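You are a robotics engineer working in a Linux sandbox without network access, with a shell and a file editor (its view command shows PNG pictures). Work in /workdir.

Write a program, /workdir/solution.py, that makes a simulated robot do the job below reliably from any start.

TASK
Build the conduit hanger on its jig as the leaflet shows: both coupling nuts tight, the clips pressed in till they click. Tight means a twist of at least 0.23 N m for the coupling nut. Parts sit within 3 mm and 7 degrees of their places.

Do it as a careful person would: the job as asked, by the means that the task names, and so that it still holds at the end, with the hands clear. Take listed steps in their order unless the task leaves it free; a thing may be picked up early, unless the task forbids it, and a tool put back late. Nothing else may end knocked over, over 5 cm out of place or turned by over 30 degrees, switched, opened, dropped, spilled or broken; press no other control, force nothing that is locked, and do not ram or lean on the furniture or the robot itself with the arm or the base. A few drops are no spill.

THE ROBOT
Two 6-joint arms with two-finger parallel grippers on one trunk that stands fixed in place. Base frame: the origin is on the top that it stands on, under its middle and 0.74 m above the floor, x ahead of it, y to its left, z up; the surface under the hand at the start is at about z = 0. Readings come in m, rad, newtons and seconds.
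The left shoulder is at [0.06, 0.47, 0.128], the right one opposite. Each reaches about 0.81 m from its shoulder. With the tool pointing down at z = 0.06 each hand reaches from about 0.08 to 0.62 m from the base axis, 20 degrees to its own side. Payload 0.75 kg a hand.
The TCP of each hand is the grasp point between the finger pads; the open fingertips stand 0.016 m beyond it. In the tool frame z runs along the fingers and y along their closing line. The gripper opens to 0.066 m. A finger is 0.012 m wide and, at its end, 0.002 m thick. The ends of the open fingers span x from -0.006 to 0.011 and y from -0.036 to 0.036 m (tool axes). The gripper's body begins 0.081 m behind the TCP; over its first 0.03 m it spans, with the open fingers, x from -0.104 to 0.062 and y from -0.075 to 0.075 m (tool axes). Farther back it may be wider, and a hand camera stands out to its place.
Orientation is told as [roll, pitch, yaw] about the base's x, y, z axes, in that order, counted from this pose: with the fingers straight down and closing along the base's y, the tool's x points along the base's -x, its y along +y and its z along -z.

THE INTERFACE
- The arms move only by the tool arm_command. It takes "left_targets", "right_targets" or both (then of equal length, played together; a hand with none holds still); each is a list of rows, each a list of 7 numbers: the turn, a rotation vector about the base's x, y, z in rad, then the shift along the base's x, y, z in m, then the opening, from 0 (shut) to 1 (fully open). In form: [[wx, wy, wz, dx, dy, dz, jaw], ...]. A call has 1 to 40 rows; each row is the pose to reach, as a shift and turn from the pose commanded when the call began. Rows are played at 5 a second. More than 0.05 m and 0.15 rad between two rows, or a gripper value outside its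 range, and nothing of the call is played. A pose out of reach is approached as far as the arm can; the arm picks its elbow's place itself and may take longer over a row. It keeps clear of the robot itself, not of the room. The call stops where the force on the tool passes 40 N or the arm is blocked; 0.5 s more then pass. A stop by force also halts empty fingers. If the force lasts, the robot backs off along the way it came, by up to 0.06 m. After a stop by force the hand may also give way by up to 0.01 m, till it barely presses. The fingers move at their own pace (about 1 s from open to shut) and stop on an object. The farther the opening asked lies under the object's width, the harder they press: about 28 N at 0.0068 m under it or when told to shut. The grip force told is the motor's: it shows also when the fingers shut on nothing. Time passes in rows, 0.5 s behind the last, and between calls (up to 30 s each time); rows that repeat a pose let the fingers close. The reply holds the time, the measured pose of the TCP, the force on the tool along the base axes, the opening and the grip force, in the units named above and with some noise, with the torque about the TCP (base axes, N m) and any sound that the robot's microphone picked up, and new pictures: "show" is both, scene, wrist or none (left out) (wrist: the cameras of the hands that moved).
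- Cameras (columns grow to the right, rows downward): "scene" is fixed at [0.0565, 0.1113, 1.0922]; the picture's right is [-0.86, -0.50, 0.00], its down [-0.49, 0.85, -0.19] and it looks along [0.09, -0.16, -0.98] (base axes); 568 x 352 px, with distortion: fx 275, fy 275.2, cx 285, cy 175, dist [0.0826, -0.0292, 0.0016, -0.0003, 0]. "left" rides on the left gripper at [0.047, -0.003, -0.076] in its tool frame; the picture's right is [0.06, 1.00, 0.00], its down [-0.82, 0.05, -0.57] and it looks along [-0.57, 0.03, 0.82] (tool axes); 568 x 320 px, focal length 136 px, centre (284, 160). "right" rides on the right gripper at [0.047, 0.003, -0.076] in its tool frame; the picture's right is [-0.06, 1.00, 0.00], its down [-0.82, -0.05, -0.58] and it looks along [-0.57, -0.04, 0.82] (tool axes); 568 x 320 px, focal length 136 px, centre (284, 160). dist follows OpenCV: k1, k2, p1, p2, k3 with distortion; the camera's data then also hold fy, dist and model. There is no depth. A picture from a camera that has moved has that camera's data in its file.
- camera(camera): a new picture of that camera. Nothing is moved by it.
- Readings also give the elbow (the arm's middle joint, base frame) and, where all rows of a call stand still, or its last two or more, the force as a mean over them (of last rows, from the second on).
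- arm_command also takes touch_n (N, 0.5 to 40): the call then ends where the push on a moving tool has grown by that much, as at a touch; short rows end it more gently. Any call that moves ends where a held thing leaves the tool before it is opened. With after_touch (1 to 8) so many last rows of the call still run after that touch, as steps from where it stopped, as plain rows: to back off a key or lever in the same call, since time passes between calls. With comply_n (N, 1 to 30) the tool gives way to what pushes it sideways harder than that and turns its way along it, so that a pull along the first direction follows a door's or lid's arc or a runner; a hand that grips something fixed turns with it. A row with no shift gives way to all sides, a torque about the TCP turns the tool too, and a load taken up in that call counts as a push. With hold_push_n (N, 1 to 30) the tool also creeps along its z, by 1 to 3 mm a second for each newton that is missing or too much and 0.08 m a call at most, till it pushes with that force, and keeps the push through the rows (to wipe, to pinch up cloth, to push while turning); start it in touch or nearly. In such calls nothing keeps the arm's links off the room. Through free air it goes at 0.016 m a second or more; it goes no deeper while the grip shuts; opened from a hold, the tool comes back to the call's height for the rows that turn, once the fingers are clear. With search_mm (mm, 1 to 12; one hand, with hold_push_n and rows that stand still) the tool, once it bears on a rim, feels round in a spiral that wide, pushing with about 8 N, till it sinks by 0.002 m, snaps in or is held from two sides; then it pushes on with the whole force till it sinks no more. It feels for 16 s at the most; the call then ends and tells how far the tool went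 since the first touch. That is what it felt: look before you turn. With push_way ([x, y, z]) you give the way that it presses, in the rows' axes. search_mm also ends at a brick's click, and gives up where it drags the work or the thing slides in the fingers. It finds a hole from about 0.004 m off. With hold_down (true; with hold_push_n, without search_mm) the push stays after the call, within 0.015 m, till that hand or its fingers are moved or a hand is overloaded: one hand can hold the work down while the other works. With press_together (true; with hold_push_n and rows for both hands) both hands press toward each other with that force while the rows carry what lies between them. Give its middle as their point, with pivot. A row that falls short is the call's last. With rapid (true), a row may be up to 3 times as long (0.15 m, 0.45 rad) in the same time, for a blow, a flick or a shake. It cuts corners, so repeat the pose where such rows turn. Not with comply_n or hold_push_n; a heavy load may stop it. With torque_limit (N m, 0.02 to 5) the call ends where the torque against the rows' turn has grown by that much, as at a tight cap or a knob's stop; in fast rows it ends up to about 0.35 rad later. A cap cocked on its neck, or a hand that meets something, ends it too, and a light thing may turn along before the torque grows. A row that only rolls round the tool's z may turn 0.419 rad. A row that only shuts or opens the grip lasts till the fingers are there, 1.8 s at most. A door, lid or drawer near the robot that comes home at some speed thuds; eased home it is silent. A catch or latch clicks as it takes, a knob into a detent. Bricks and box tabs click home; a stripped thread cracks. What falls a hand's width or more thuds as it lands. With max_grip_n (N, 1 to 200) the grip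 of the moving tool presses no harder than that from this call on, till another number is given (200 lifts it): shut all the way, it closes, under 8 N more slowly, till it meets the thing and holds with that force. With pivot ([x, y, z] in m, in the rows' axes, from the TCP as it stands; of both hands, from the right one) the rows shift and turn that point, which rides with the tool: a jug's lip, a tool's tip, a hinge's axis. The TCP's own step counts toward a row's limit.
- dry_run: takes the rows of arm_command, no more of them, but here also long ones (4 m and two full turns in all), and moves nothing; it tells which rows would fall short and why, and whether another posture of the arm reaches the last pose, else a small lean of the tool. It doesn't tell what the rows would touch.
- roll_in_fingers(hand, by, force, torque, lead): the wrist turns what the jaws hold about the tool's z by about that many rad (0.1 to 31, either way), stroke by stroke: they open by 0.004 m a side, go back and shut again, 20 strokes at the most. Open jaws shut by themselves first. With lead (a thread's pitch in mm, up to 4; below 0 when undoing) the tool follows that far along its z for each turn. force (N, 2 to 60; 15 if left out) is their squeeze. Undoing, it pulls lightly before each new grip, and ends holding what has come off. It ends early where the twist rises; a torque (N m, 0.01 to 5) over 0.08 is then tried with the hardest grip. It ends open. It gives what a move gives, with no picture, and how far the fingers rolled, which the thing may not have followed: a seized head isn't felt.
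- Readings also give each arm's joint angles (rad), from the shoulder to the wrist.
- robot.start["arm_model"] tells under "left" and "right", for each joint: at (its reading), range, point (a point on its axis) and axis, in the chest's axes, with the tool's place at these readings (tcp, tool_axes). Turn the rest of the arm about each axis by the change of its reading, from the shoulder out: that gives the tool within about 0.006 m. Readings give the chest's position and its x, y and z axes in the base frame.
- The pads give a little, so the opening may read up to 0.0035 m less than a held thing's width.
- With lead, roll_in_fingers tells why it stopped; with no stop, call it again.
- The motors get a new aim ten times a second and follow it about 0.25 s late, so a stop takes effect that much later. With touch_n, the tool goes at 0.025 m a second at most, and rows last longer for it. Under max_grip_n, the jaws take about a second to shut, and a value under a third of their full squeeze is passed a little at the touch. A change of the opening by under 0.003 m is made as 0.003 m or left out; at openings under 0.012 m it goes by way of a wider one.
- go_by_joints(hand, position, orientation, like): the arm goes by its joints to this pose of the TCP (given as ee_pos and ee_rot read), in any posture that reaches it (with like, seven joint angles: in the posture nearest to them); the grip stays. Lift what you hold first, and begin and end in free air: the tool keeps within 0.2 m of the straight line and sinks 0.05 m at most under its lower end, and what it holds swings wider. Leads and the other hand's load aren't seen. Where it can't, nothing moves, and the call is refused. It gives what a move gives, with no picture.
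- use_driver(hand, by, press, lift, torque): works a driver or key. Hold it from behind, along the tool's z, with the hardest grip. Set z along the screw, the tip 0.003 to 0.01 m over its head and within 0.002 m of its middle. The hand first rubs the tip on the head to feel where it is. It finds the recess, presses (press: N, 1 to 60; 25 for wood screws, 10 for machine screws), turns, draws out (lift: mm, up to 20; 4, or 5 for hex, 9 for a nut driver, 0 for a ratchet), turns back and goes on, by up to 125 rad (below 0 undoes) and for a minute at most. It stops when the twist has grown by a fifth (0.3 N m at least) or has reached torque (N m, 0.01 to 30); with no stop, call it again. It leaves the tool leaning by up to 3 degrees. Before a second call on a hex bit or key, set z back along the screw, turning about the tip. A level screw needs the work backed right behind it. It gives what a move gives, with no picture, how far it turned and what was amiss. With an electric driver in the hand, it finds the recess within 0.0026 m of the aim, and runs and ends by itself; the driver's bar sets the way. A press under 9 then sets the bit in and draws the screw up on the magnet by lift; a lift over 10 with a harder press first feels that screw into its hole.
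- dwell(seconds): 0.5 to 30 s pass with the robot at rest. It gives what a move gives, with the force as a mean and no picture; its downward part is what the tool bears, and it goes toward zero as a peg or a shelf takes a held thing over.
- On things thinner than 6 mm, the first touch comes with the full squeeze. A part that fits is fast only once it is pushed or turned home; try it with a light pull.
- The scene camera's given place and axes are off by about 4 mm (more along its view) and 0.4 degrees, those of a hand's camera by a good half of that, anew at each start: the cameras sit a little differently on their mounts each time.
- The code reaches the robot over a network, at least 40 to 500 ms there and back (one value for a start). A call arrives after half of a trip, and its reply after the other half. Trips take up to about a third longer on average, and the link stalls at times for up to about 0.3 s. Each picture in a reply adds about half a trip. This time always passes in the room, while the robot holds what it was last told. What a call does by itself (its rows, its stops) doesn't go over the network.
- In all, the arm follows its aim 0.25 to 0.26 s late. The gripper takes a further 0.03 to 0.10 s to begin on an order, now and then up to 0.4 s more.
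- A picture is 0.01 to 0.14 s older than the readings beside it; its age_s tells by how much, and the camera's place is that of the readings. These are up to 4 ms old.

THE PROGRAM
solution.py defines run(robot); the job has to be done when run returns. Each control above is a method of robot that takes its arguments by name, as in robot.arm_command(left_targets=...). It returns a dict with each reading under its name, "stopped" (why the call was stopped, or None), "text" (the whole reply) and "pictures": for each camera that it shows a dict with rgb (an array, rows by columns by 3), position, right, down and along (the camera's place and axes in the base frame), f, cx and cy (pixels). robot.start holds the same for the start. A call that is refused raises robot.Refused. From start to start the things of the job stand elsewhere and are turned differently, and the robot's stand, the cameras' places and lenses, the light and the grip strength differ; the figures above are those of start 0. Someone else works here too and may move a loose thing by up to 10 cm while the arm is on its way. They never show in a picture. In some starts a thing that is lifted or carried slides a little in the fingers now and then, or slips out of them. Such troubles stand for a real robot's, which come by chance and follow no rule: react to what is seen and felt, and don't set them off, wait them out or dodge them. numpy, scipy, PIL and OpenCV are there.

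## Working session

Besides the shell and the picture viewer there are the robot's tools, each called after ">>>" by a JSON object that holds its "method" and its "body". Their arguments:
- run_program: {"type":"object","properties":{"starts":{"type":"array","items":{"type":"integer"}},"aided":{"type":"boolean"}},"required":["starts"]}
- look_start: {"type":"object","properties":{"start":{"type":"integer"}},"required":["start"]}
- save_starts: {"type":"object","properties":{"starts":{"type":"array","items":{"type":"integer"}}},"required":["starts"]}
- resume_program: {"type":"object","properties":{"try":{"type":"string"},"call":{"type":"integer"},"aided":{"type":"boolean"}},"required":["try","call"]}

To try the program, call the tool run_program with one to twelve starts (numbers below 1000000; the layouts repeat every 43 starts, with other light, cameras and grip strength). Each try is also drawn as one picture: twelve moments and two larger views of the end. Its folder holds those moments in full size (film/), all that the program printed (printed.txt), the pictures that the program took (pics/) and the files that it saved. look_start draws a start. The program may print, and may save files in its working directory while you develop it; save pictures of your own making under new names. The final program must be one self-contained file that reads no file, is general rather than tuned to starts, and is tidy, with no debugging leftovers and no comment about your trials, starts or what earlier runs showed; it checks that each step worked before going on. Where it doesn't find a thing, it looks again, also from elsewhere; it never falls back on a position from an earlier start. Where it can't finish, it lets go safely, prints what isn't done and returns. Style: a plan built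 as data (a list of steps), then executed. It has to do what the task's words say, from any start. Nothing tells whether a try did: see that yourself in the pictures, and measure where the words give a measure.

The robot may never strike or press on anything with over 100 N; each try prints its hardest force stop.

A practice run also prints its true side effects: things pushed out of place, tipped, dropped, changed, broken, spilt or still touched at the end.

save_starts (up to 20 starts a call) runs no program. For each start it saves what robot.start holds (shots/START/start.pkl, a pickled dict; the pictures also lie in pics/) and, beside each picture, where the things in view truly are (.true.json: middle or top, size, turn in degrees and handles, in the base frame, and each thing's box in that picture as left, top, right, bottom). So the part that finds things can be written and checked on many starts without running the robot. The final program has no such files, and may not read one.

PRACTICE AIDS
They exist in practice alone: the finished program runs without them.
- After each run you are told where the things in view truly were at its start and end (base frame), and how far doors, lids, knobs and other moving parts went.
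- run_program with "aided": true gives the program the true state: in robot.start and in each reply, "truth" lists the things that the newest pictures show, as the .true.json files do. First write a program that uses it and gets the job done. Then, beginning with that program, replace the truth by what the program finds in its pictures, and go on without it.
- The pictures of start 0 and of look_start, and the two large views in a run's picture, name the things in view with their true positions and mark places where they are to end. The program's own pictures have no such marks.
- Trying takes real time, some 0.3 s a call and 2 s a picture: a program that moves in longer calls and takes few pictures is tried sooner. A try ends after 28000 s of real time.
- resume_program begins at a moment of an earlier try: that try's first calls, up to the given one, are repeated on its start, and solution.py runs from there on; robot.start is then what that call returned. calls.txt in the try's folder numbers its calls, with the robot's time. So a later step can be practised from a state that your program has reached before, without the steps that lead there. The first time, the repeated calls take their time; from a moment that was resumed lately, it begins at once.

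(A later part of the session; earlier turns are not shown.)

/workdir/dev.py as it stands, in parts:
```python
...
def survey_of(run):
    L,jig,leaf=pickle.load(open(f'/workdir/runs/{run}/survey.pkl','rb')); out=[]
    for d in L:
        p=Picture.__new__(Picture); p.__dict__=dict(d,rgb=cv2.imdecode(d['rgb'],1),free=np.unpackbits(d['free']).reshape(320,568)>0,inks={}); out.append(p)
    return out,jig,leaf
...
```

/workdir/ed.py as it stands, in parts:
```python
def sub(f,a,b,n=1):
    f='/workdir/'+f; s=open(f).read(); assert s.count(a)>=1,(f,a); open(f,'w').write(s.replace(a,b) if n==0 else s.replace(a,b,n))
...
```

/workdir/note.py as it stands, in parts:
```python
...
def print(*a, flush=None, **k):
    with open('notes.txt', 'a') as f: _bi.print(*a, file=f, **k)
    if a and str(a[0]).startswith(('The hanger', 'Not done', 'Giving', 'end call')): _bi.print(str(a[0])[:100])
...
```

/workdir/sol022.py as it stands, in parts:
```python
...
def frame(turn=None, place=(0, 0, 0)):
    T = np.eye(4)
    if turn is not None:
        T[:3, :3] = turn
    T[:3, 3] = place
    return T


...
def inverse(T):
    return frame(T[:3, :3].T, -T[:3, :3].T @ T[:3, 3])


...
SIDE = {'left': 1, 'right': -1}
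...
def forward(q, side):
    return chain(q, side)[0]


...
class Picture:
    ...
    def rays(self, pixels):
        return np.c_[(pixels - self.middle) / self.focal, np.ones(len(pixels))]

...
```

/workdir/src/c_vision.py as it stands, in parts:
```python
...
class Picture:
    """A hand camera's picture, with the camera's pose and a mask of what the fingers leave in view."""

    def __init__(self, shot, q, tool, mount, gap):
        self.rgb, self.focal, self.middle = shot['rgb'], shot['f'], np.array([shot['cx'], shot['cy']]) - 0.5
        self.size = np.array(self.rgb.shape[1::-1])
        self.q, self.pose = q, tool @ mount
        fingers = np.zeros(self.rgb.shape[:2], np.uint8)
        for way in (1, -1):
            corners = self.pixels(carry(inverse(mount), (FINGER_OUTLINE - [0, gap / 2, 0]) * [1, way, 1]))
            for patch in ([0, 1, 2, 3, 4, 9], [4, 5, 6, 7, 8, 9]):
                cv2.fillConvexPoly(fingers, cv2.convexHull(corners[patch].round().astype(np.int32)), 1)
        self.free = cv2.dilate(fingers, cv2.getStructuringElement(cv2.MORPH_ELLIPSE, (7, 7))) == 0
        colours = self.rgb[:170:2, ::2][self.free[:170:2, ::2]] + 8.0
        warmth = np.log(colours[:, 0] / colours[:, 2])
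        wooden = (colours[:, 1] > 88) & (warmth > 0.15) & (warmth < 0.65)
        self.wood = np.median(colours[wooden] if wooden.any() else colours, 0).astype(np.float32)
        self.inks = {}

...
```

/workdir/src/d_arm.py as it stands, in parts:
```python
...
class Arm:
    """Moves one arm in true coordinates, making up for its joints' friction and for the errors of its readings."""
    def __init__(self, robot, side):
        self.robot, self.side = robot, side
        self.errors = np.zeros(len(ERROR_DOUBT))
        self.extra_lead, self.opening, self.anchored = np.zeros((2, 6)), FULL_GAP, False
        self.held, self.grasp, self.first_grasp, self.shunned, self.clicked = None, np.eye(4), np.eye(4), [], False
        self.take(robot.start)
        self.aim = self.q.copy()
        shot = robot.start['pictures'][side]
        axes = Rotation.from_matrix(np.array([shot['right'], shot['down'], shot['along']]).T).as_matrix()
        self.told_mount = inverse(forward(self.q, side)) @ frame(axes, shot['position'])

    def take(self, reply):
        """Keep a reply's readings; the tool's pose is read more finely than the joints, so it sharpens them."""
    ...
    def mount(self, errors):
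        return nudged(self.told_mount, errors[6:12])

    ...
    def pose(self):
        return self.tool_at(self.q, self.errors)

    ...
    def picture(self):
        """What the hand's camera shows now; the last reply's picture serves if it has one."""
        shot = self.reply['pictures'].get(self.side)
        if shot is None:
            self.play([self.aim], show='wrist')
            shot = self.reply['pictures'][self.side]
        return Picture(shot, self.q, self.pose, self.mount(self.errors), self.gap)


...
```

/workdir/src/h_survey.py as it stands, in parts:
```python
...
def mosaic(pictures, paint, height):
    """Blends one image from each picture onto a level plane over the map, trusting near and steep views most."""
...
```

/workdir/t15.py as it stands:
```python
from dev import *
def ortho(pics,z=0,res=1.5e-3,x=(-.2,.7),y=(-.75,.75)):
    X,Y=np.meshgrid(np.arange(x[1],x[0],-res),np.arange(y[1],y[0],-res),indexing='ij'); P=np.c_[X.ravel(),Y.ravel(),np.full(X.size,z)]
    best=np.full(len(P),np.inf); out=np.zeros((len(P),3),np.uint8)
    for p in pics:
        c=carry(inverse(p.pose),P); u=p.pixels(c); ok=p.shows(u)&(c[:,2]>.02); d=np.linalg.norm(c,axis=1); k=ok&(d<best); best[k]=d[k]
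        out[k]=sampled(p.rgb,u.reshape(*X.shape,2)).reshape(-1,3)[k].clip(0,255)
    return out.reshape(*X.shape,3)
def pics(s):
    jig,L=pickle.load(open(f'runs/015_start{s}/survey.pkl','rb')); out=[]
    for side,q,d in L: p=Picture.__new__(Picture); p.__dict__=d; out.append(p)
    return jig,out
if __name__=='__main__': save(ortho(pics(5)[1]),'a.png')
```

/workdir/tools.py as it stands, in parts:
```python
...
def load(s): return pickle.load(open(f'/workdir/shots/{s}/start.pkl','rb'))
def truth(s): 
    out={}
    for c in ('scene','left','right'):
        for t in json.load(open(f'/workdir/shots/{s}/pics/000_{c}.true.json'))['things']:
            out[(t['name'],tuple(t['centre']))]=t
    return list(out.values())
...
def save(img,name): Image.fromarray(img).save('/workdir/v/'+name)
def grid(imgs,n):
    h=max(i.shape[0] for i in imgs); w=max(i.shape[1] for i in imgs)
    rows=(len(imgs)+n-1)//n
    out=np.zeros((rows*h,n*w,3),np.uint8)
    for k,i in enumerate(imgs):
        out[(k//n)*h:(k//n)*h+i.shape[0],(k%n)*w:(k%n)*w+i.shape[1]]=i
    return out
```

```bash
cd /workdir && head -c 5000 runs/023_start49/notes.txt; echo; grep -h leaflet runs/023_*/notes.txt | cut -c1-200 | grep -o 'leaflet.*'; cat t41.py; cat t37.py
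```

```text
jig 0.37 0.38 125; jig 0.53 0.39 328; jig 0.52 0.63 363; jig 0.12 0.09 101; jig 0.00 0.00 0; jig 0.49 0.32 149; jig 0.44 0.44 150; jig 0.66 0.53 486; jig 0.37 0.42 289; jig 0.35 0.15 89; leaflet 0.44 [384 -106] -4.5
0.63 [0.5 -4.0 1.7]; 0.55 [2.6 -1.8 -1.4]; 0.46 [-0.2 -0.1 0.2]; 0.49 [1.7 -0.5 -2.3]; 0.69 [-1.6 -0.8 -1.0]; 0.48 [-0.8 1.0 0.3]; 0.58 [-0.3 -0.3 -0.8]; 0.53 [0.6 0.2 -0.0]; [-12 -2.2 -3.3 12 46 -99]
0.52 [-1.8 2.8 -2.8]; 0.54 [0.4 -4.9 1.4]; 0.58 [-0.8 -0.7 -0.3]; 0.53 [-0.4 -0.1 -0.8]; 0.48 [-0.5 -1.5 -1.2]; 0.64 [0.5 -0.0 -0.0]; 0.58 [0.1 -0.0 0.1]; 0.63 [0.2 -0.3 -1.0]; [-16 0.9 8.2 49 1.4 -50]
leaflet 0.44 [386 -112] -4.5
 spot strut 0.35 0.30 [401 -480 12]
 spot strut 0.46 0.30 [598 621 11]
 spot strut 0.36 0.30 [155 670 10]
 spot saddle washer 1.31 0.00 [355 239 7.2]
 spot saddle washer 1.17 0.00 [438 187 7.6]
 spot square washer 0.94 0.00 [237 244 17]
 spot square washer 0.96 0.00 [204 179 17]
 spot small clip 1.01 0.00 [60 -200 7.5]
 spot small clip 1.15 0.00 [227 -452 8.4]
 spot large clip 0.76 0.00 [41 -316 10]
 spot coupling nut 0.93 0.00 [226 -399 8.4]
 spot coupling nut 0.61 0.30 [238 606 8.6]
 spot coupling nut 0.39 0.30 [244 28 16]
 spot coupling nut 0.64 0.30 [393 -454 8.8]
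 spot bolt 0.82 0.30 [148 -30 24]
 spot coupling nut 0.33 0.30 [171 616 9.3]
 spot bolt 0.23 0.30 [9.7 -593 6.8]
 spot coupling nut 0.36 0.30 [286 -49 15]
 spot coupling nut 0.68 0.30 [631 69 8.9]
sad 1.0 1.0; sad 1.2 1.2; squ 1.0 1.0; squ 1.0 1.0; sma 1.6 1.5; sma 1.3 1.5; lar 3.0 3.0; cou 1.0 1.0; 
== step 0 bolt call 42 t 160 cpu 65
 spot strut 0.53 0.30 [224 623 11]
 spot strut 0.32 0.30 [399 -482 11]
 spot strut 0.34 0.30 [546 -206 10]
 spot bolt 1.04 0.30 [148 -29 24]
 spot coupling nut 0.95 0.30 [219 -206 8.7]
 spot coupling nut 0.60 0.00 [243 32 15]
 spot coupling nut 0.56 0.30 [392 -460 8.9]
 spot coupling nut 0.19 0.30 [228 -295 8.5]
 spot bolt 0.49 0.00 [20 574 7.1]
 spot coupling nut 0.52 0.30 [134 609 8.9]
 spot coupling nut 0.59 0.30 [621 76 8.4]
 study bolt rest 0 1.24 [54 54 54] [-0.1 2.0 28 -0.1 0.0 0.1] [149 -30 25] [0.4 -1.0 1.2]
   truth [153 -32  24] 69.0 0 mine [149 -30 25]
 take left pitch -15 w 10 final 0.51 46 [-14 -0.1 -0.1 -0.1] a1.4 a1.8 short [0.1 0.6 0.4] push 2 gap 8.0 N 32
  held 0.44 0.44 0.49 #0 17 [-2.1 -6.1 -0.5 -1.6 -0.0 -0.8] seat 0.65 152 [-0.1 -0.4 -0.3 0.2]
  held 0.38 0.41 0.52 #0 18 [-0.7 10 -0.1 -1.7 -0.0 -0.8] seat 0.73 160 [-0.3 -0.4 -0.2 0.3]
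h1.9 h1.4 h0.6 lower -2.5 aimed -8.0 push 0>9 [-1.6 0.3 -0.9]
   truth [230  25  42] -28.0 0 mine [226 26 42]
  sits 0.61 0.67 54 [-0.9 1.5 3.0 0.1 0.2 0.1]

== step 1 bolt call 87 t 315 cpu 77
 spot strut 0.51 0.30 [224 623 11]
 spot strut 0.32 0.30 [399 -482 11]
 spot strut 0.34 0.30 [546 -205 10]
 spot coupling nut 0.61 0.30 [247 -213 8.3]
 spot bolt 0.54 0.30 [385 -507 6.8]
 spot coupling nut 0.39 0.00 [212 29 15]
 spot coupling nut 0.17 0.30 [31 -73 8.5]
 spot coupling nut 0.34 0.30 [103 609 8.6]
 spot coupling nut 0.30 0.00 [16 569 8.6]
 spot strut 0.44 0.30 [635 -341 10]
 spot strut 0.55 0.30 [218 644 9.2]
 spot strut 0.21 0.30 [-25 -363 10]
 spot coupling nut 0.61 0.30 [394 -449 8.5]
 spot coupling nut 0.79 0.30 [210 607 9.2]
 spot coupling nut 0.60 0.30 [149 607 9.2]
 spot coupling nut 0.72 0.30 [216 -237 8.3]
 spot coupling nut 0.46 0.30 [523 605 8.6]
 spot coupling nut 0.41 0.30 [530 70 8.4]
 spot strut 0.33 0.30 [543 -218 9.9]
 spot strut 0.48 0.30 [157 670 11]
 spot strut 0.46 0.30 [606 620 11]
 spot coupling nut 0.55 0.30 [237 606 9.5]
 spot coupling nut 0.60 0.30 [214 -229 8.6]
 spot coupling nut 0.60 0.30 [393 -455 8.4]
 spot coupling nut 0.31 0.30 [172 617 9.3]
 spot bolt 0.25 0.30 [9.7 -598 6.7]
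 spot coupling nut 0.30 0.30 [287 -37 8.2]
Trouble with the bolt at +125 mm: no bolt can be found.

== step 1 bolt call 152 t 505 cpu 101
 spot strut 0.53 0.30 [228 623 11]
 spot strut 0.33 0.30 [399 -483 11]
 spot strut 0.38 0.30 [543 -206 10]
 spot coupling nut 0.62 0.30 [240 -215 36]
 spot coupling nut 0.55 0.30 [392 -460 8.7]
 spot coupling nut 0.38 0.00 [210 30 15]
 spot coupling nut 0.16 0.30 [227 -295 8.5]
 spot coupling nut 0.50 0.30 [134 608 8.6]
 spot coupling nut 0.40 0.30 [569 71 9.0]
 spot strut 0.44 0.30 [611 -340 10]
 spot strut 0.56 0.30 [218 645 9.9]
 spot strut 0.21 0.30 [-20 -362 10]
 spot coupling nut 0.66 0.30 [394 -452 8.8]
 spot coupling nut 0.50 0.30 [148 608 8.7]
 spot coupling nut 0.88 0.30 [210 607 9.5]
 spot coupling nut 0.58 0.30 [217 -235 8.4]
 spot coupling nut 0.45 0.30 [524 605 9.3]
 spot coupling nut 0.39 0.30 [530 70 8.8]
 spot strut 0.34 0.30 [531 -212 11]
 spot strut 0.40 0.30 [157 664 10]
 spot strut 0.45 0.30 [586 620 11]
 spot coupling nut 0.58 0.30 [227 606 9.5]
 spot coupling nut 0.71 0.30 [215 -230 8.7]
 spot coupling nut 0.59 0.30 [393 -456 8.5]
 spot bolt 0.29 0.30 [159 604 6.5]
 spot bolt 0.25 0.30 [15 -589 24]
 spot coupling nut 0.63 0.30 [630 70 8.8]
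Trouble with the bolt at +125 mm: no bolt can be found.

== step 1 bolt call 218 t 704 cpu 128
  sits 0.47 0.48 150 [2.
leaflet 0.38 
leaflet 0.39 [642 60] -18.0
leaflet 0.
leaflet 0.44 [632 -52] -7.499999999999999
leaflet 0.42
leaflet 0.42 [642 52] -7.499999999999999
leaflet 0.44 
leaflet 0.44 [386 -112] -4.5
leaflet 0.41 
leaflet 0.43 [624 18] -3.0
leaflet 0.39 [
leaflet 0.40 [564 92] 6.0
leaflet 0.43 [612
leaflet 0.43 [608 -198] -3.0
leaflet 0.41 [5
leaflet 0.43 [568 -108] 0.0
leaflet 0.42 [
leaflet 0.42 [582 -128] 6.0
leaflet 0.
leaflet 0.43 [624 28] 4.5
from dev import *
import t15
ims=[]
for run,c in (('023_start49',(.387,-.115)),('023_start52',(.188,-.344))):
    pics,jig,leaf=survey_of(run); place=np.r_[c,.01]
    S=Surveyor.__new__(Surveyor); S.bench=b=Bench(); b.jig=jig; b.stand_leaflet(leaf); globals()['VERBOSE']=False
    import dev; dev.VERBOSE=False
    S.spot_parts(pics)
    b.parts=[p for p in b.parts if p.kind.name not in('bolt','coupling nut')]
    views=[p.without(b.known_things('metal')) for p in pics]
    for p in best_views(pics,place,4):
        v=p.without(b.known_things('metal')); u=p.project(place); x=int(np.clip(u[0]-45,0,568-90)); y=int(np.clip(u[1]-45,0,320-90))
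        im=p.rgb.copy(); im[~v.free]=im[~v.free]//2+[60,0,0]; ims.append(up(im[y:y+90,x:x+90],3))
    ink=mosaic(views,lambda p:p.ink('metal')/255,.01); i,j=cells(place); ims.append(cv2.resize(np.dstack([np.uint8(ink[i-45:i+45,j-45:j+45][::-1,::-1]*255)]*3),None,fx=3,fy=3,interpolation=0))
    merit,_=stand_out(ink,rectangle(16,16),rectangle(46,46),[0]); print(merit[i-6:i+7,j-6:j+7].max())
    for l,d in inked_places(views,KINDS['bolt'],(16,16),b.misleading,20): print((l*1e3).round()[:2],d,merit[cells(l)].round(2),end='; ')
    print(); print(recognise(best_views(views,place),look_alikes(KINDS['bolt']),place,12*MM,b,[0.0]))
save(grid(ims,5),'a.png')
"""offline check of spot_parts on stored surveys"""
import dev
from dev import *
from plan_test import NAMES
import t15,time
log=[]
dev.note=lambda *a,**k: log.append(a)
for run in sys.argv[1:]:
    s=int(run.split('start')[1]); t0=time.time(); log.clear()
    if run.startswith('015'):
        jig,pics=t15.pics(s)
        for p in pics: p.inks={}
        leaf=locate_leaflet(pics)
    else: pics,jig,leaf=survey_of(run)
    S=Surveyor.__new__(Surveyor); S.bench=b=Bench(); b.jig=jig; b.stand_leaflet(leaf); S.spot_parts(pics)
    T=[t for t in truth(s%43) if NAMES.get(t['name'],t['name']) in KINDS]; out=[]; false=[]
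    for a in log:
        if a[0]==' spot':
            l,d=map(float,a[2].split()); dist=min([length(np.array(t['centre'][:2])*1e3-a[3][:2]) for t in T if NAMES.get(t['name'],t['name'])==a[1]] or [999])
            (out if dist<18 else false).append((round(l-d,2),a[1],a[3].round()))
    bad=[p.kind.name for p in b.parts if min([length(np.array(t['centre'][:2])-p.middle[:2]) for t in T if NAMES.get(t['name'],t['name'])==p.kind.name] or [9])>.018]
    print(run,len(b.parts),len(T),'bad',bad,'true low',[o[:2] for o in sorted(out,key=lambda o:o[0])[:3]],'false high',[(o[0],o[1],*map(int,o[2])) for o in sorted(false,key=lambda o:-o[0])[:2]],'%.0fs'%(time.time()-t0),flush=True)
```

```bash
cd /workdir && ls runs/023_start49 | head -30; ls shots | head -50; cat tools.py; cat note.py rec.py; df -h /workdir | tail -1
```

```text
calls.txt
film
film.png
log.pkl
notes.txt
pics
printed.txt
solution.py
state152.pkl
state218.pkl
state220.pkl
state286.pkl
state352.pkl
state354.pkl
state42.pkl
state420.pkl
state486.pkl
state488.pkl
state554.pkl
state620.pkl
state87.pkl
survey.pkl
0
1
10
11
12
13
14
15
16
17
18
19
2
20
21
22
23
24
25
26
27
28
29
3
30
31
32
33
34
35
36
37
38
39
4
40
41
42
43
44
45
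5
6
7
8
9
import pickle, numpy as np, cv2, json
from PIL import Image
def load(s): return pickle.load(open(f'/workdir/shots/{s}/start.pkl','rb'))
def truth(s): 
    out={}
    for c in ('scene','left','right'):
        for t in json.load(open(f'/workdir/shots/{s}/pics/000_{c}.true.json'))['things']:
            out[(t['name'],tuple(t['centre']))]=t
    return list(out.values())
def up(img,k): return cv2.resize(img,None,fx=k,fy=k,interpolation=cv2.INTER_CUBIC)
def save(img,name): Image.fromarray(img).save('/workdir/v/'+name)
def grid(imgs,n):
    h=max(i.shape[0] for i in imgs); w=max(i.shape[1] for i in imgs)
    rows=(len(imgs)+n-1)//n
    out=np.zeros((rows*h,n*w,3),np.uint8)
    for k,i in enumerate(imgs):
        out[(k//n)*h:(k//n)*h+i.shape[0],(k%n)*w:(k%n)*w+i.shape[1]]=i
    return out


import builtins as _bi, traceback as _tb, pickle as _pk, time as _tm, os as _os
np.set_printoptions(linewidth=250, formatter={'float': lambda x: '%.1f' % x if abs(x) < 10 else '%.0f' % x})
_NAMES = {'hex bolt': 'bolt', 'slotted strut': 'strut', 'small conduit clip': 'small clip', 'large conduit clip': 'large clip'}
_G = {}
def print(*a, flush=None, **k):
    with open('notes.txt', 'a') as f: _bi.print(*a, file=f, **k)
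    if a and str(a[0]).startswith(('The hanger', 'Not done', 'Giving', 'end call')): _bi.print(str(a[0])[:100])
def _state(b):
    return _pk.dumps(([{k: v for k, v in a.__dict__.items() if k not in ('robot', 'reply', 'held')} | {'held': b.bench.parts.index(a.held) if a.held else None} for a in b.arms], b.bench.jig, b.bench.leaflet, np.packbits(b.bench.clutter), [{**p.__dict__, 'kind': p.kind.name} for p in b.bench.parts], {PLAN.index(s): b.bench.parts.index(p) for s, p in b.done.items()}))
def _restore(robot, data):
    arms, jig, leaflet, clutter, parts, done = _pk.loads(data); h = Builder.__new__(Builder); h.robot = robot; h.bench = b = Bench(); h.arms = []; h.doubts = []
    b.jig = jig; b.stand_leaflet(leaflet); b.clutter = np.unpackbits(clutter).reshape(MAP_SHAPE) > 0
    for d in parts: p = Part(KINDS[d['kind']], d['pose']); p.__dict__.update({**d, 'kind': p.kind}); b.parts.append(p)
    for d in arms: a = Arm.__new__(Arm); a.__dict__ = d; a.robot = robot; a.held = None if d['held'] is None else b.parts[d['held']]; a.take(robot.start); h.arms.append(a)
    h.done = {PLAN[k]: b.parts[i] for k, i in done.items()}
    return h
def note(*a, pictures=None, looker=None, tell=None, step=None, builder=None, trace=None, **k):
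    r = _G['robot']
    if trace is not None:
        if not isinstance(trace, Trouble): print(_tb.format_exc())
    elif pictures is not None:
        _pk.dump(([{k: (cv2.imencode('.png', v)[1] if k == 'rgb' else np.packbits(v) if k == 'free' else v) for k, v in p.__dict__.items() if k != 'inks'} for p in pictures], looker.bench.jig, looker.bench.leaflet), open('survey.pkl', 'wb'))
    elif tell is not None:
        ts = [t for t in r.truth if _NAMES.get(t['name'], t['name']) == tell.kind.name]
        if ts: t = min(ts, key=lambda t: length(np.array(t['centre']) - tell.middle)); print('   truth', (np.array(t['centre']) * 1e3).round().astype(int), t['yaw'], t['tilt'], 'mine', tell.middle * 1e3)
    elif step is not None:
        open('state%d.pkl' % r.n, 'wb').write(_state(builder)); print('\n== step', PLAN.index(step), step.part, 'call', r.n, 't %.0f' % r.time, 'cpu %.0f' % _tm.process_time(), flush=True)
        if PLAN.index(step) >= _G.get('last', 99): raise SystemExit
    else: print(*a, **k)


class Recorder:
    def __init__(s, robot, n=0): s.r=robot; s.start=robot.start; s.Refused=robot.Refused; s.f=open('log.pkl','wb'); s.n=n; s.truth=[]; s.time=0; s.put('start',{},robot.start)
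    def put(s,name,k,r):
        s.time=r.get('time_s',s.time)
        if r['pictures']: s.truth=r.get('truth',[])
        for l in r.get('text','').split('\n'):
            if l.startswith(('heard','stopped')): print('{#%d %s}'%(s.n,l[:150]),end=' ')
        r=dict(r); r['pictures']={c:{**p,'rgb':cv2.imencode('.png',p['rgb'],[cv2.IMWRITE_PNG_COMPRESSION,1])[1]} for c,p in r['pictures'].items()}
        _pk.dump((name,k,r),s.f); s.f.flush()
    def __getattr__(s,name):
        def call(**k):
            s.n+=1
            try: r=getattr(s.r,name)(**k)
            except s.r.Refused as e: s.put(name,k,{'refused':str(e),'pictures':{}}); raise
            s.put(name,k,r); return r
        return call
_run=run
def run(robot):
    r=_G['robot']=Recorder(robot,_G.get('call',0))
    if 'state' in _G:
        h=_restore(r,_G['state']); h.survey=h.make_room=lambda:None; globals()['Builder']=lambda robot:h
    try: _run(r)
    except SystemExit: pass
    import resource; print('end call %d t %.0f cpu %.0f MB %d'%(r.n,r.time,_tm.process_time(),resource.getrusage(0).ru_maxrss/1024))
/dev/vda        252G  4.4G   77G   6% /
```

```bash
cd /workdir && cat > t42.py <<'E'
from dev import *
import t15
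ims=[]
for run in ('023_start49','023_start44','023_start53'):
    pics,jig,leaf=survey_of(run)
    ink=mosaic(pics,lambda p:p.ink('metal')/255,0)
    rgb=np.dstack([mosaic(pics,lambda p:p.rgb[...,c],0) for c in range(3)])
    ims+= [np.uint8(rgb[100:,50:800][::-1,::-1]),np.dstack([np.uint8(ink[100:,50:800][::-1,::-1]*255)]*3)]
save(grid(ims,2),'a.png')
E
python t42.py; cat t15.py; ls runs
```

```text
from dev import *
def ortho(pics,z=0,res=1.5e-3,x=(-.2,.7),y=(-.75,.75)):
    X,Y=np.meshgrid(np.arange(x[1],x[0],-res),np.arange(y[1],y[0],-res),indexing='ij'); P=np.c_[X.ravel(),Y.ravel(),np.full(X.size,z)]
    best=np.full(len(P),np.inf); out=np.zeros((len(P),3),np.uint8)
    for p in pics:
        c=carry(inverse(p.pose),P); u=p.pixels(c); ok=p.shows(u)&(c[:,2]>.02); d=np.linalg.norm(c,axis=1); k=ok&(d<best); best[k]=d[k]
        out[k]=sampled(p.rgb,u.reshape(*X.shape,2)).reshape(-1,3)[k].clip(0,255)
    return out.reshape(*X.shape,3)
def pics(s):
    jig,L=pickle.load(open(f'runs/015_start{s}/survey.pkl','rb')); out=[]
    for side,q,d in L: p=Picture.__new__(Picture); p.__dict__=d; out.append(p)
    return jig,out
if __name__=='__main__': save(ortho(pics(5)[1]),'a.png')
002_start1
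005_start0
006_start0
006_start1
007_start0
008_start0
008_start10
008_start3
008_start8
009_start0
009_start3
010_start0
010_start5
011_start0
012_start0
013_start0
014_start0
015_start0
015_start14
015_start23
015_start3
015_start30
015_start43
015_start5
015_start8
015_start86
016_start0
017_start0
018_start0
019_start0
020_start0
021_start0
022_start0
022_start3
022_start5
022_start8
023_start44
023_start45
023_start47
023_start49
023_start50
023_start52
023_start53
023_start54
023_start55
023_start56
```

View /workdir/v/a.png

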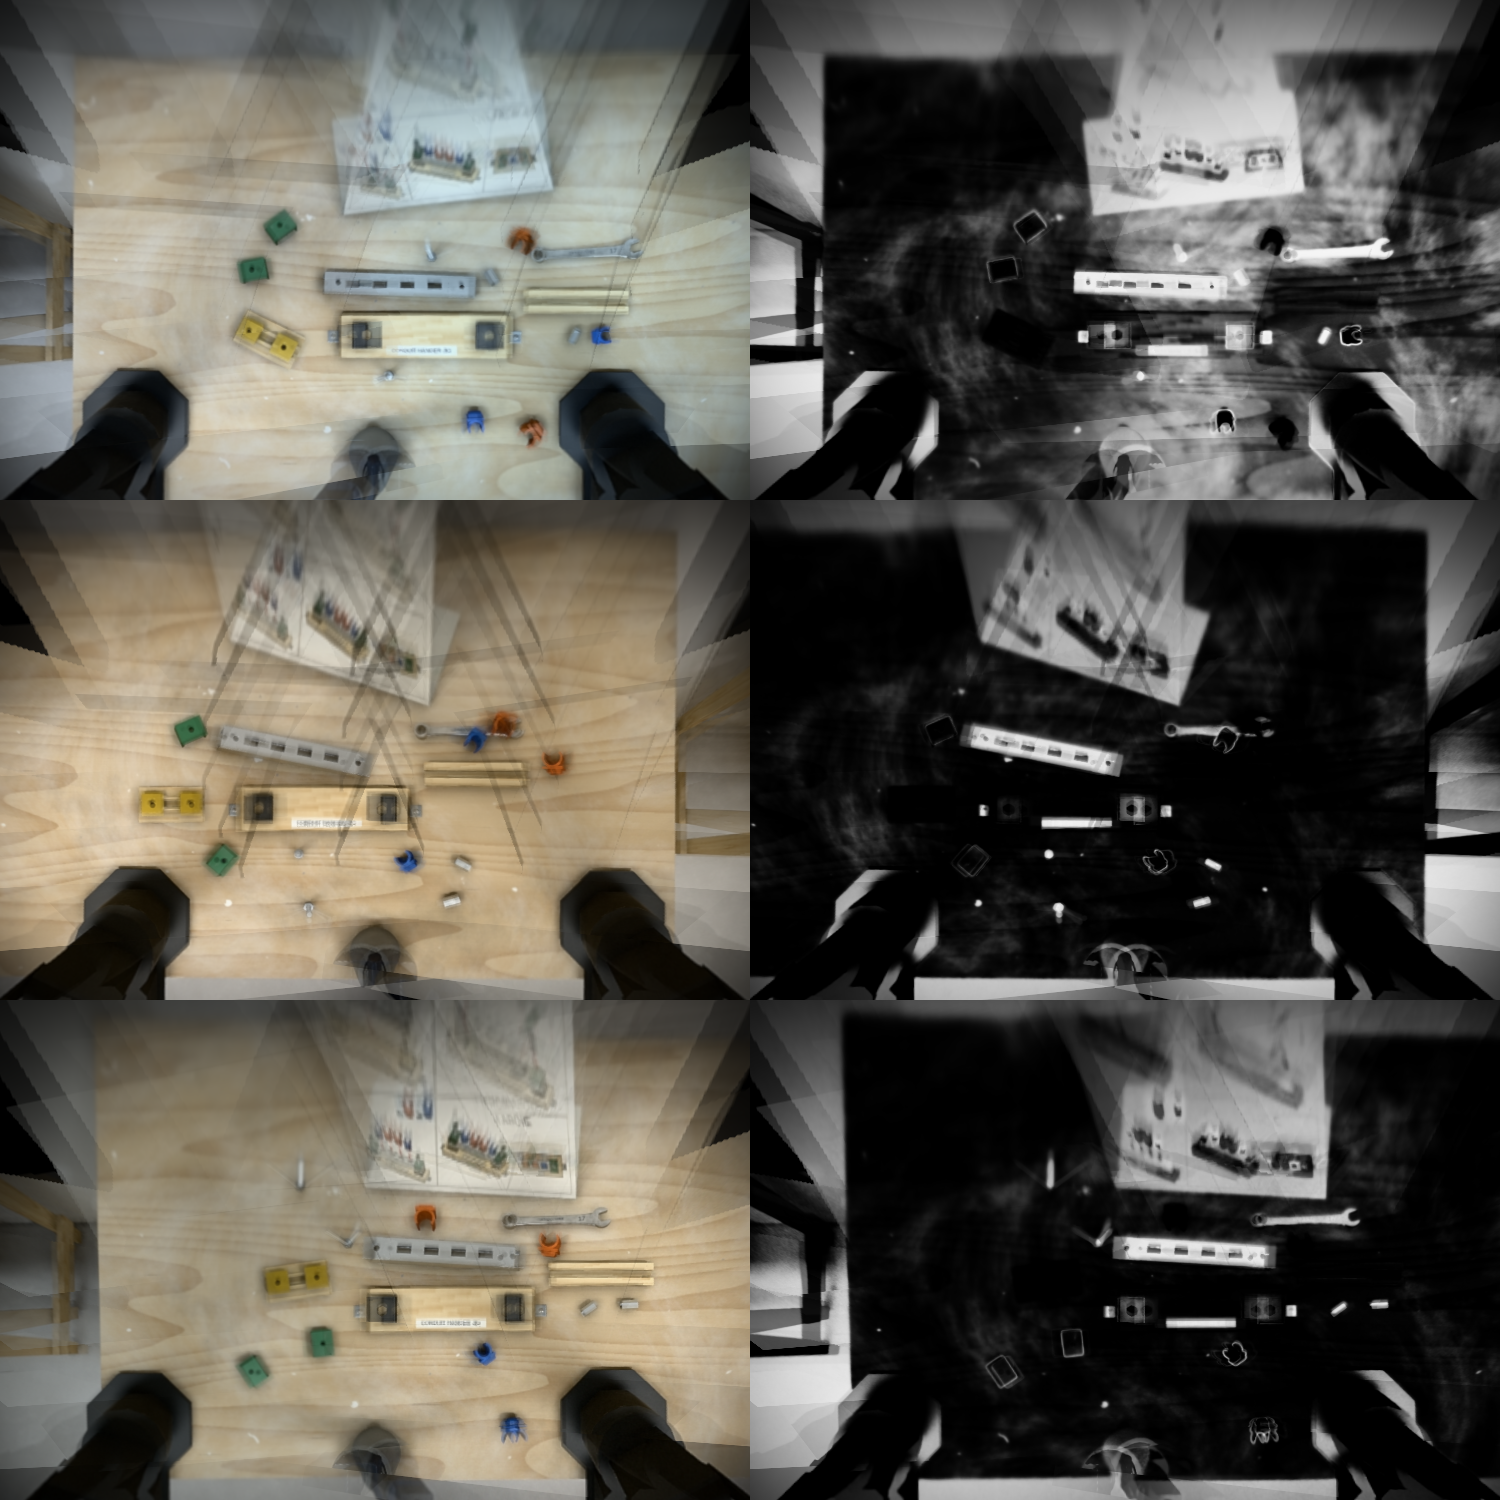

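```bash
cd /workdir && cat > t42.py <<'E'
from dev import *
ims=[]
for run in ('023_start49','023_start44','023_start52','023_start50'):
    pics,jig,leaf=survey_of(run)
    for k in (1,3,6,11,13,16):
        p=pics[k]
        c=p.rgb[:170:2,::2][p.free[:170:2,::2]]+8.; w=np.log(c[:,0]/c[:,2]); b=c[:,1]>88
        print(run,k,p.wood,'%.2f'%np.log(p.wood[0]/p.wood[2]),np.percentile(w[b],[10,25,50,75,90]))
        if run.endswith('49') and k>6: ims+=[p.rgb,np.dstack([p.ink('metal')]*3)]
save(grid(ims,2),'a.png')
E
python t42.py
```

```text
023_start49 1 [220. 207. 180.] 0.20 [0.08 0.13 0.17 0.21 0.25]
023_start49 3 [191. 181. 159.] 0.18 [-0.07  0.1   0.13  0.16  0.22]
023_start49 6 [174. 164. 144.] 0.19 [-0.09  0.09  0.13  0.17  0.28]
023_start49 11 [172.  153.5 129. ] 0.29 [-0.01  0.02  0.06  0.08  0.12]
023_start49 13 [151. 151. 126.] 0.18 [-0.15  0.    0.06  0.1   0.13]
023_start49 16 [152. 150. 125.] 0.20 [-0.13  0.    0.06  0.1   0.14]
023_start44 1 [223. 197. 159.] 0.34 [0.25 0.29 0.33 0.37 0.4 ]
023_start44 3 [228. 202. 161.] 0.35 [0.23 0.27 0.35 0.39 0.47]
023_start44 6 [219. 195. 159.] 0.32 [0.12 0.25 0.3  0.38 0.48]
023_start44 11 [205. 181. 142.] 0.37 [0.27 0.32 0.36 0.39 0.43]
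023_start44 13 [194. 172. 135.] 0.36 [0.24 0.32 0.37 0.41 0.49]
023_start44 16 [188. 166. 129.] 0.38 [0.25 0.32 0.38 0.43 0.57]
023_start52 1 [225. 200. 159.] 0.35 [0.26 0.3  0.34 0.38 0.42]
023_start52 3 [227. 205. 166.] 0.31 [0.12 0.26 0.3  0.38 0.45]
023_start52 6 [223. 202. 166.] 0.30 [0.09 0.25 0.28 0.33 0.44]
023_start52 11 [195. 163. 125.] 0.44 [0.38 0.42 0.45 0.48 0.52]
023_start52 13 [186. 156. 120.] 0.44 [0.21 0.37 0.44 0.49 0.53]
023_start52 16 [197. 165. 129.] 0.42 [0.21 0.37 0.45 0.5  0.61]
023_start50 1 [237. 208. 167.] 0.35 [0.26 0.3  0.34 0.38 0.41]
023_start50 3 [229. 201. 160.] 0.36 [0.22 0.28 0.34 0.39 0.43]
023_start50 6 [229. 203. 165.] 0.33 [0.17 0.27 0.31 0.35 0.41]
023_start50 11 [234. 188. 140.] 0.51 [0.44 0.48 0.52 0.55 0.6 ]
023_start50 13 [231. 186. 137.] 0.52 [0.39 0.48 0.53 0.57 0.63]
023_start50 16 [242. 195. 145.] 0.51 [0.23 0.47 0.53 0.59 0.7 ]
```

View /workdir/v/a.png

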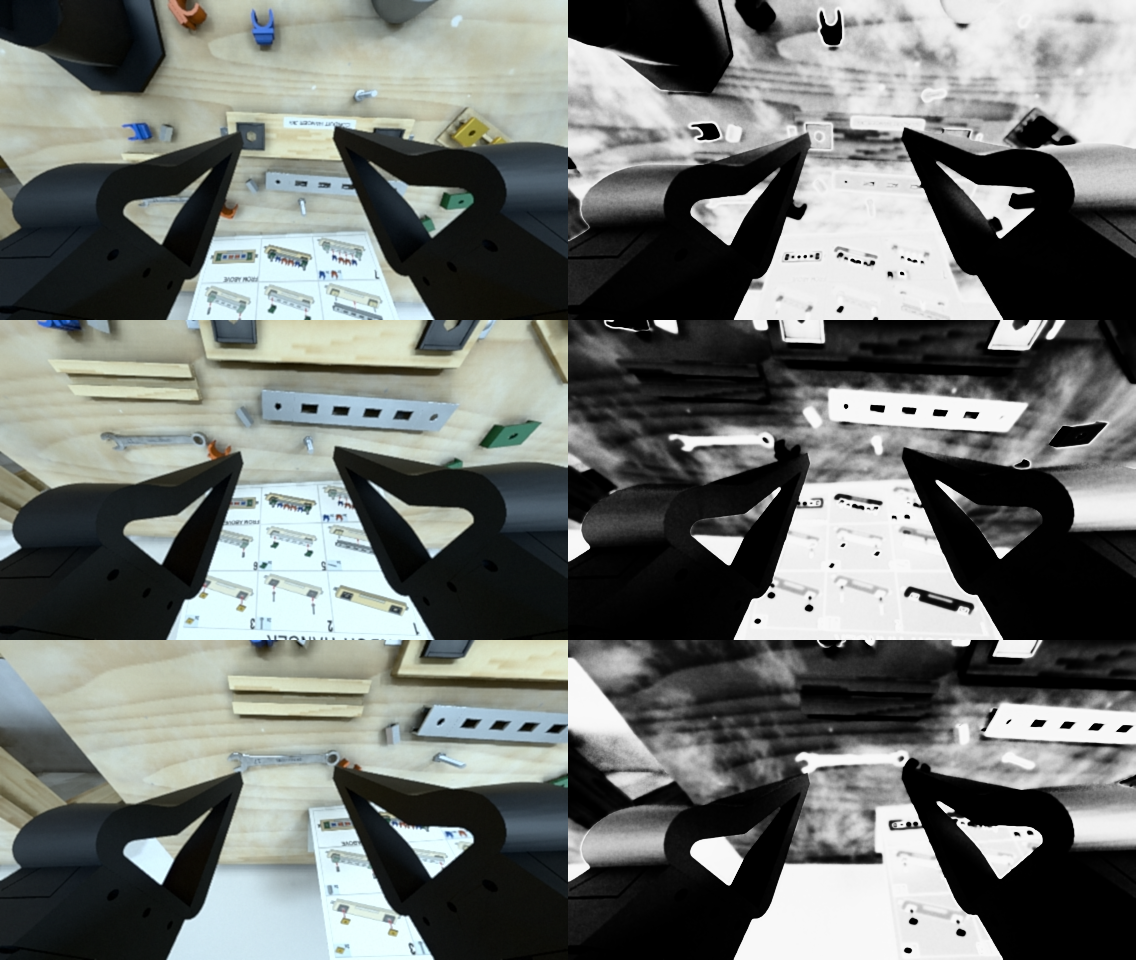

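```bash
cd /workdir && cat > t43.py <<'E'
from dev import *
class R: pass
rows=[]
for s in range(46):
    r=R(); r.start=load(s); o=[]
    for side in SIDE:
        a=Arm(r,side); p=a.picture()
        c=p.rgb[:170:2,::2][p.free[:170:2,::2]]+8.; w=np.log(c[:,0]/c[:,2]); b=c[:,1]>88
        u=np.argwhere(p.free[:170:2,::2])[:,::-1]*2.; d=p.rays(u)@p.pose[:3,:3].T; h=p.pose[:3,3]-d*p.pose[2,3]/d[:,2:]
        t=(abs(h[:,:2]-[.25,0])<[.25,.55]).all(1)&(d[:,2]<0)
        o+=[np.median(w[b]),np.median(w[b&t]),np.median(c[t,1]),np.percentile(c[t,1],25),b.mean()]
    lf=[t for t in truth(s) if 'leaflet' in t['name']]
    print(s,np.array(o),lf and (lf[0].get('centre'),lf[0]['yaw']))
E
python t43.py
```

```text
0 [  0.27   0.28 167.   137.     0.89   0.22   0.22 177.   158.     0.92] ([0.606, 0.087, 0.133], -93.0)
1 [  0.35   0.36 199.   169.     0.93   0.36   0.36 188.   166.     0.95] []
2 [  0.35   0.36 189.   161.     0.92   0.33   0.33 197.   172.     0.92] []
3 [  0.31   0.32 178.   154.     0.89   0.34   0.35 181.   159.     0.92] []
4 [  0.29   0.3  192.   170.     0.93   0.36   0.36 154.   134.     0.89] []
5 [  0.34   0.34 182.   155.     0.93   0.41   0.4  163.   141.     0.94] ([0.541, -0.06, 0.133], -85.0)
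6 [  0.3    0.3  168.   145.     0.9    0.32   0.31 158.   137.     0.9 ] ([0.59, -0.136, 0.133], -83.0)
7 [  0.3    0.32 150.   126.     0.9    0.39   0.39 165.   143.     0.89] ([0.62, 0.031, 0.133], -92.0)
8 [  0.37   0.38 181.   166.     0.94   0.38   0.38 188.   172.     0.95] []
9 [  0.31   0.33 195.   169.     0.9    0.29   0.3  172.   150.     0.91] ([0.567, 0.087, 0.133], -85.0)
10 [  0.31   0.31 163.   140.     0.88   0.39   0.38 156.   134.     0.89] []
11 [  0.37   0.38 150.   133.     0.9    0.45   0.44 155.   135.     0.91] ([0.559, -0.109, 0.133], -91.0)
12 [  0.22   0.23 195.   173.     0.92   0.28   0.27 169.   149.     0.93] []
13 [  0.27   0.28 172.   154.     0.91   0.35   0.35 162.   143.     0.91] ([0.621, 0.033, 0.133], -85.0)
14 [  0.32   0.33 224.   198.     0.93   0.34   0.35 206.   184.     0.95] ([0.644, 0.089, 0.133], -95.0)
15 [  0.34   0.36 172.   152.     0.91   0.34   0.34 163.   151.     0.93] []
16 [  0.3    0.31 164.   140.     0.91   0.37   0.37 140.   122.     0.9 ] []
17 [  0.3    0.31 174.   142.     0.9    0.35   0.35 179.   154.     0.93] []
18 [  0.44   0.45 189.   171.     0.94   0.39   0.39 181.   158.     0.91] ([0.547, 0.07, 0.133], -90.0)
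19 [  0.17   0.18 166.   142.     0.9    0.21   0.21 174.   159.     0.95] []
20 [  0.29   0.31 175.   150.     0.89   0.35   0.35 193.   172.     0.93] []
21 [  0.24   0.27 197.   161.     0.92   0.37   0.37 154.   132.     0.9 ] []
22 [  0.32   0.33 141.   121.     0.87   0.35   0.35 147.   131.     0.91] []
23 [  0.32   0.32 177.   155.     0.89   0.28   0.27 176.   157.     0.94] ([0.575, -0.046, 0.133], -95.0)
24 [  0.3    0.31 157.   140.     0.91   0.35   0.35 181.   163.     0.94] ([0.601, -0.062, 0.133], -88.0)
25 [  0.32   0.33 156.   133.     0.89   0.4    0.4  199.   179.     0.93] ([0.632, 0.147, 0.133], -82.0)
26 [  0.22   0.23 173.   149.     0.91   0.33   0.33 177.   158.     0.94] []
27 [  0.34   0.36 160.   141.     0.89   0.35   0.35 147.   133.     0.9 ] ([0.601, 0.136, 0.133], -90.0)
28 [  0.22   0.24 186.   162.     0.92   0.2    0.2  213.   186.     0.93] []
29 [  0.17   0.18 169.   148.     0.89   0.23   0.23 203.   178.     0.95] ([0.632, -0.118, 0.133], -98.0)
30 [  0.34   0.35 176.   154.     0.93   0.29   0.29 175.   154.     0.91] []
31 [  0.32   0.33 164.   133.     0.87   0.29   0.29 173.   150.     0.92] []
32 [  0.32   0.33 164.   148.     0.91   0.4    0.4  179.   163.     0.92] []
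33 [  0.28   0.29 149.   124.     0.84   0.29   0.29 179.   163.     0.93] ([0.535, 0.028, 0.133], -87.0)
34 [  0.38   0.39 182.   162.     0.92   0.43   0.44 195.   172.     0.94] []
35 [  0.27   0.28 173.   155.     0.9    0.3    0.3  156.   138.     0.92] ([0.642, -0.088, 0.133], -89.0)
36 [  0.37   0.37 169.   148.     0.9    0.4    0.39 143.   125.     0.89] ([0.593, -0.111, 0.133], -100.0)
37 [  0.45   0.48 185.   167.     0.93   0.3    0.31 205.   191.     0.98] []
38 [  0.36   0.37 192.   175.     0.92   0.47   0.47 182.   164.     0.94] ([0.638, 0.042, 0.133], -84.0)
39 [  0.28   0.29 192.   170.     0.94   0.31   0.31 195.   177.     0.94] ([0.598, 0.065, 0.133], -87.0)
40 [  0.53   0.54 165.   146.     0.9    0.51   0.51 150.   130.     0.9 ] ([0.616, -0.05, 0.133], -92.0)
41 [  0.22   0.22 191.   166.     0.92   0.37   0.37 149.   135.     0.94] []
42 [  0.24   0.26 154.   136.     0.91   0.22   0.24 170.   156.5    0.96] []
43 [  0.31   0.32 189.   169.     0.95   0.34   0.34 194.   170.     0.94] []
44 [  0.33   0.36 157.   132.     0.89   0.37   0.37 157.   137.     0.9 ] []
45 [  0.3    0.31 145.   122.     0.88   0.3    0.3  170.   149.     0.9 ] []
```

```bash
cd /workdir && cat ed.py && python - <<'E'
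from ed import *
sub('src/c_vision.py','''    """A hand camera's picture, with the camera's pose and a mask of what the fingers leave in view."""

    def __init__(self, shot, q, tool, mount, gap):
''','''    """A hand camera's picture, with the camera's pose and a mask of what the fingers leave in view.

    Colours are judged against the table's wood. How warm that looks to this camera is given, or else is taken from
    the picture itself, which then has to show mostly wood.
    """

    def __init__(self, shot, q, tool, mount, gap, warmth=None):
''')
sub('src/c_vision.py','''        warmth = np.log(colours[:, 0] / colours[:, 2])
        wooden = (colours[:, 1] > 88) & (warmth > 0.15) & (warmth < 0.65)
''','''        colours = colours[colours[:, 1] >= 0.5 * np.percentile(colours[:, 1], 80)]
        warmths = np.log(colours[:, 0] / colours[:, 2])
        self.warmth = np.median(warmths) if warmth is None else warmth
        wooden = (warmths > self.warmth - 0.15) & (warmths < self.warmth + 0.28)
''')
sub('src/d_arm.py','''        self.told_mount = inverse(forward(self.q, side)) @ frame(axes, shot['position'])
''','''        self.told_mount = inverse(forward(self.q, side)) @ frame(axes, shot['position'])
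        self.warmth = Picture(shot, self.q, self.pose, self.told_mount, self.gap).warmth
''')
sub('src/d_arm.py','self.mount(self.errors), self.gap)','self.mount(self.errors), self.gap, self.warmth)')
E
cat cap.py
```

```text
def sub(f,a,b,n=1):
    f='/workdir/'+f; s=open(f).read(); assert s.count(a)>=1,(f,a); open(f,'w').write(s.replace(a,b) if n==0 else s.replace(a,b,n))
def between(f,a,b,new):
    f='/workdir/'+f; s=open(f).read(); i=s.index(a); j=s.index(b,i) if b else len(s); open(f,'w').write(s[:i]+new+s[j:])
"""cap.py RUN : replays runs/RUN/solution.py on its log and saves every Fit call to runs/RUN/fits.pkl (pictures by call number)"""
import sys,pickle,os,io,contextlib
os.environ['OMP_NUM_THREADS']='1'; os.environ['OPENBLAS_NUM_THREADS']='1'
import numpy as np,cv2
from dev import Replay
run=sys.argv[1]; r=Replay(run); file='/workdir/runs/%s/solution.py'%run
os.makedirs('/tmp/rp'+run,exist_ok=True); os.chdir('/tmp/rp'+run)
g={'__name__':'sol'}; exec(compile(open(file).read(),file,'exec'),g)
names={id(v):k for k,v in g['SOLIDS'].items()}; names[id(g['POCKET'])]='pocket'
F=g['Fit']; P=g['Picture']; out=[]; pics={}
pi=P.__init__
def pinit(s,shot,q,tool,mount,gap): pi(s,shot,q,tool,mount,gap); s.id=len(pics); s.call=r.n; pics[s.id]=dict(shot={**shot,'rgb':cv2.imencode('.png',shot['rgb'],[cv2.IMWRITE_PNG_COMPRESSION,1])[1]},q=q,tool=tool,mount=mount,gap=gap,call=r.n,truth=getattr(r,'last',{}).get('truth'))
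P.__init__=pinit
fi=F.__init__
def finit(s,pictures,members,guess,spread,others=()):
    fi(s,pictures,members,guess,spread,others); f=sys._getframe(1); st=[]
    while f: st.append(f.f_code.co_name); f=f.f_back
    out.append(dict(call=r.n,stack=[x for x in st if x[0]!='<'],pics=[(p.id,p.pose.copy()) for p in pictures],members=[(names[id(a)],b) for a,b in members],guess=guess,spread=spread,others=[(names[id(a)],b) for a,b in others],pose=s.pose,support=s.support,count=s.count))
F.__init__=finit
buf=io.StringIO()
try:
    with contextlib.redirect_stdout(buf): g['run'](r)
except BaseException as e: print('ENDED',repr(e))
print(buf.getvalue()[-200:]); print(len(out),len(pics),r.n)
pickle.dump((out,pics),open('/workdir/runs/%s/fits.pkl'%run,'wb'))
```

>>> {"method": "save_starts", "body": {"starts": [57,58,59,60,61,62,63,64,65,66,67,68,69,70,71,72,73,74,75,76]}}

```text
shots/57: start.pkl, pics/000_scene.true.json, pics/000_right.true.json, pics/000_left.true.json
shots/58: start.pkl, pics/000_scene.true.json, pics/000_right.true.json, pics/000_left.true.json
shots/59: start.pkl, pics/000_scene.true.json, pics/000_right.true.json, pics/000_left.true.json
shots/60: start.pkl, pics/000_scene.true.json, pics/000_right.true.json, pics/000_left.true.json
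shots/61: start.pkl, pics/000_scene.true.json, pics/000_right.true.json, pics/000_left.true.json
shots/62: start.pkl, pics/000_scene.true.json, pics/000_right.true.json, pics/000_left.true.json
shots/63: start.pkl, pics/000_scene.true.json, pics/000_right.true.json, pics/000_left.true.json
shots/64: start.pkl, pics/000_scene.true.json, pics/000_right.true.json, pics/000_left.true.json
shots/65: start.pkl, pics/000_scene.true.json, pics/000_right.true.json, pics/000_left.true.json
shots/66: start.pkl, pics/000_scene.true.json, pics/000_right.true.json, pics/000_left.true.json
shots/67: start.pkl, pics/000_scene.true.json, pics/000_right.true.json, pics/000_left.true.json
shots/68: start.pkl, pics/000_scene.true.json, pics/000_right.true.json, pics/000_left.true.json
shots/69: start.pkl, pics/000_scene.true.json, pics/000_right.true.json, pics/000_left.true.json
shots/70: start.pkl, pics/000_scene.true.json, pics/000_right.true.json, pics/000_left.true.json
shots/71: start.pkl, pics/000_scene.true.json, pics/000_right.true.json, pics/000_left.true.json
shots/72: start.pkl, pics/000_scene.true.json, pics/000_right.true.json, pics/000_left.true.json
shots/73: start.pkl, pics/000_scene.true.json, pics/000_right.true.json, pics/000_left.true.json
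shots/74: start.pkl, pics/000_scene.true.json, pics/000_right.true.json, pics/000_left.true.json
shots/75: start.pkl, pics/000_scene.true.json, pics/000_right.true.json, pics/000_left.true.json
shots/76: start.pkl, pics/000_scene.true.json, pics/000_right.true.json, pics/000_left.true.json
```

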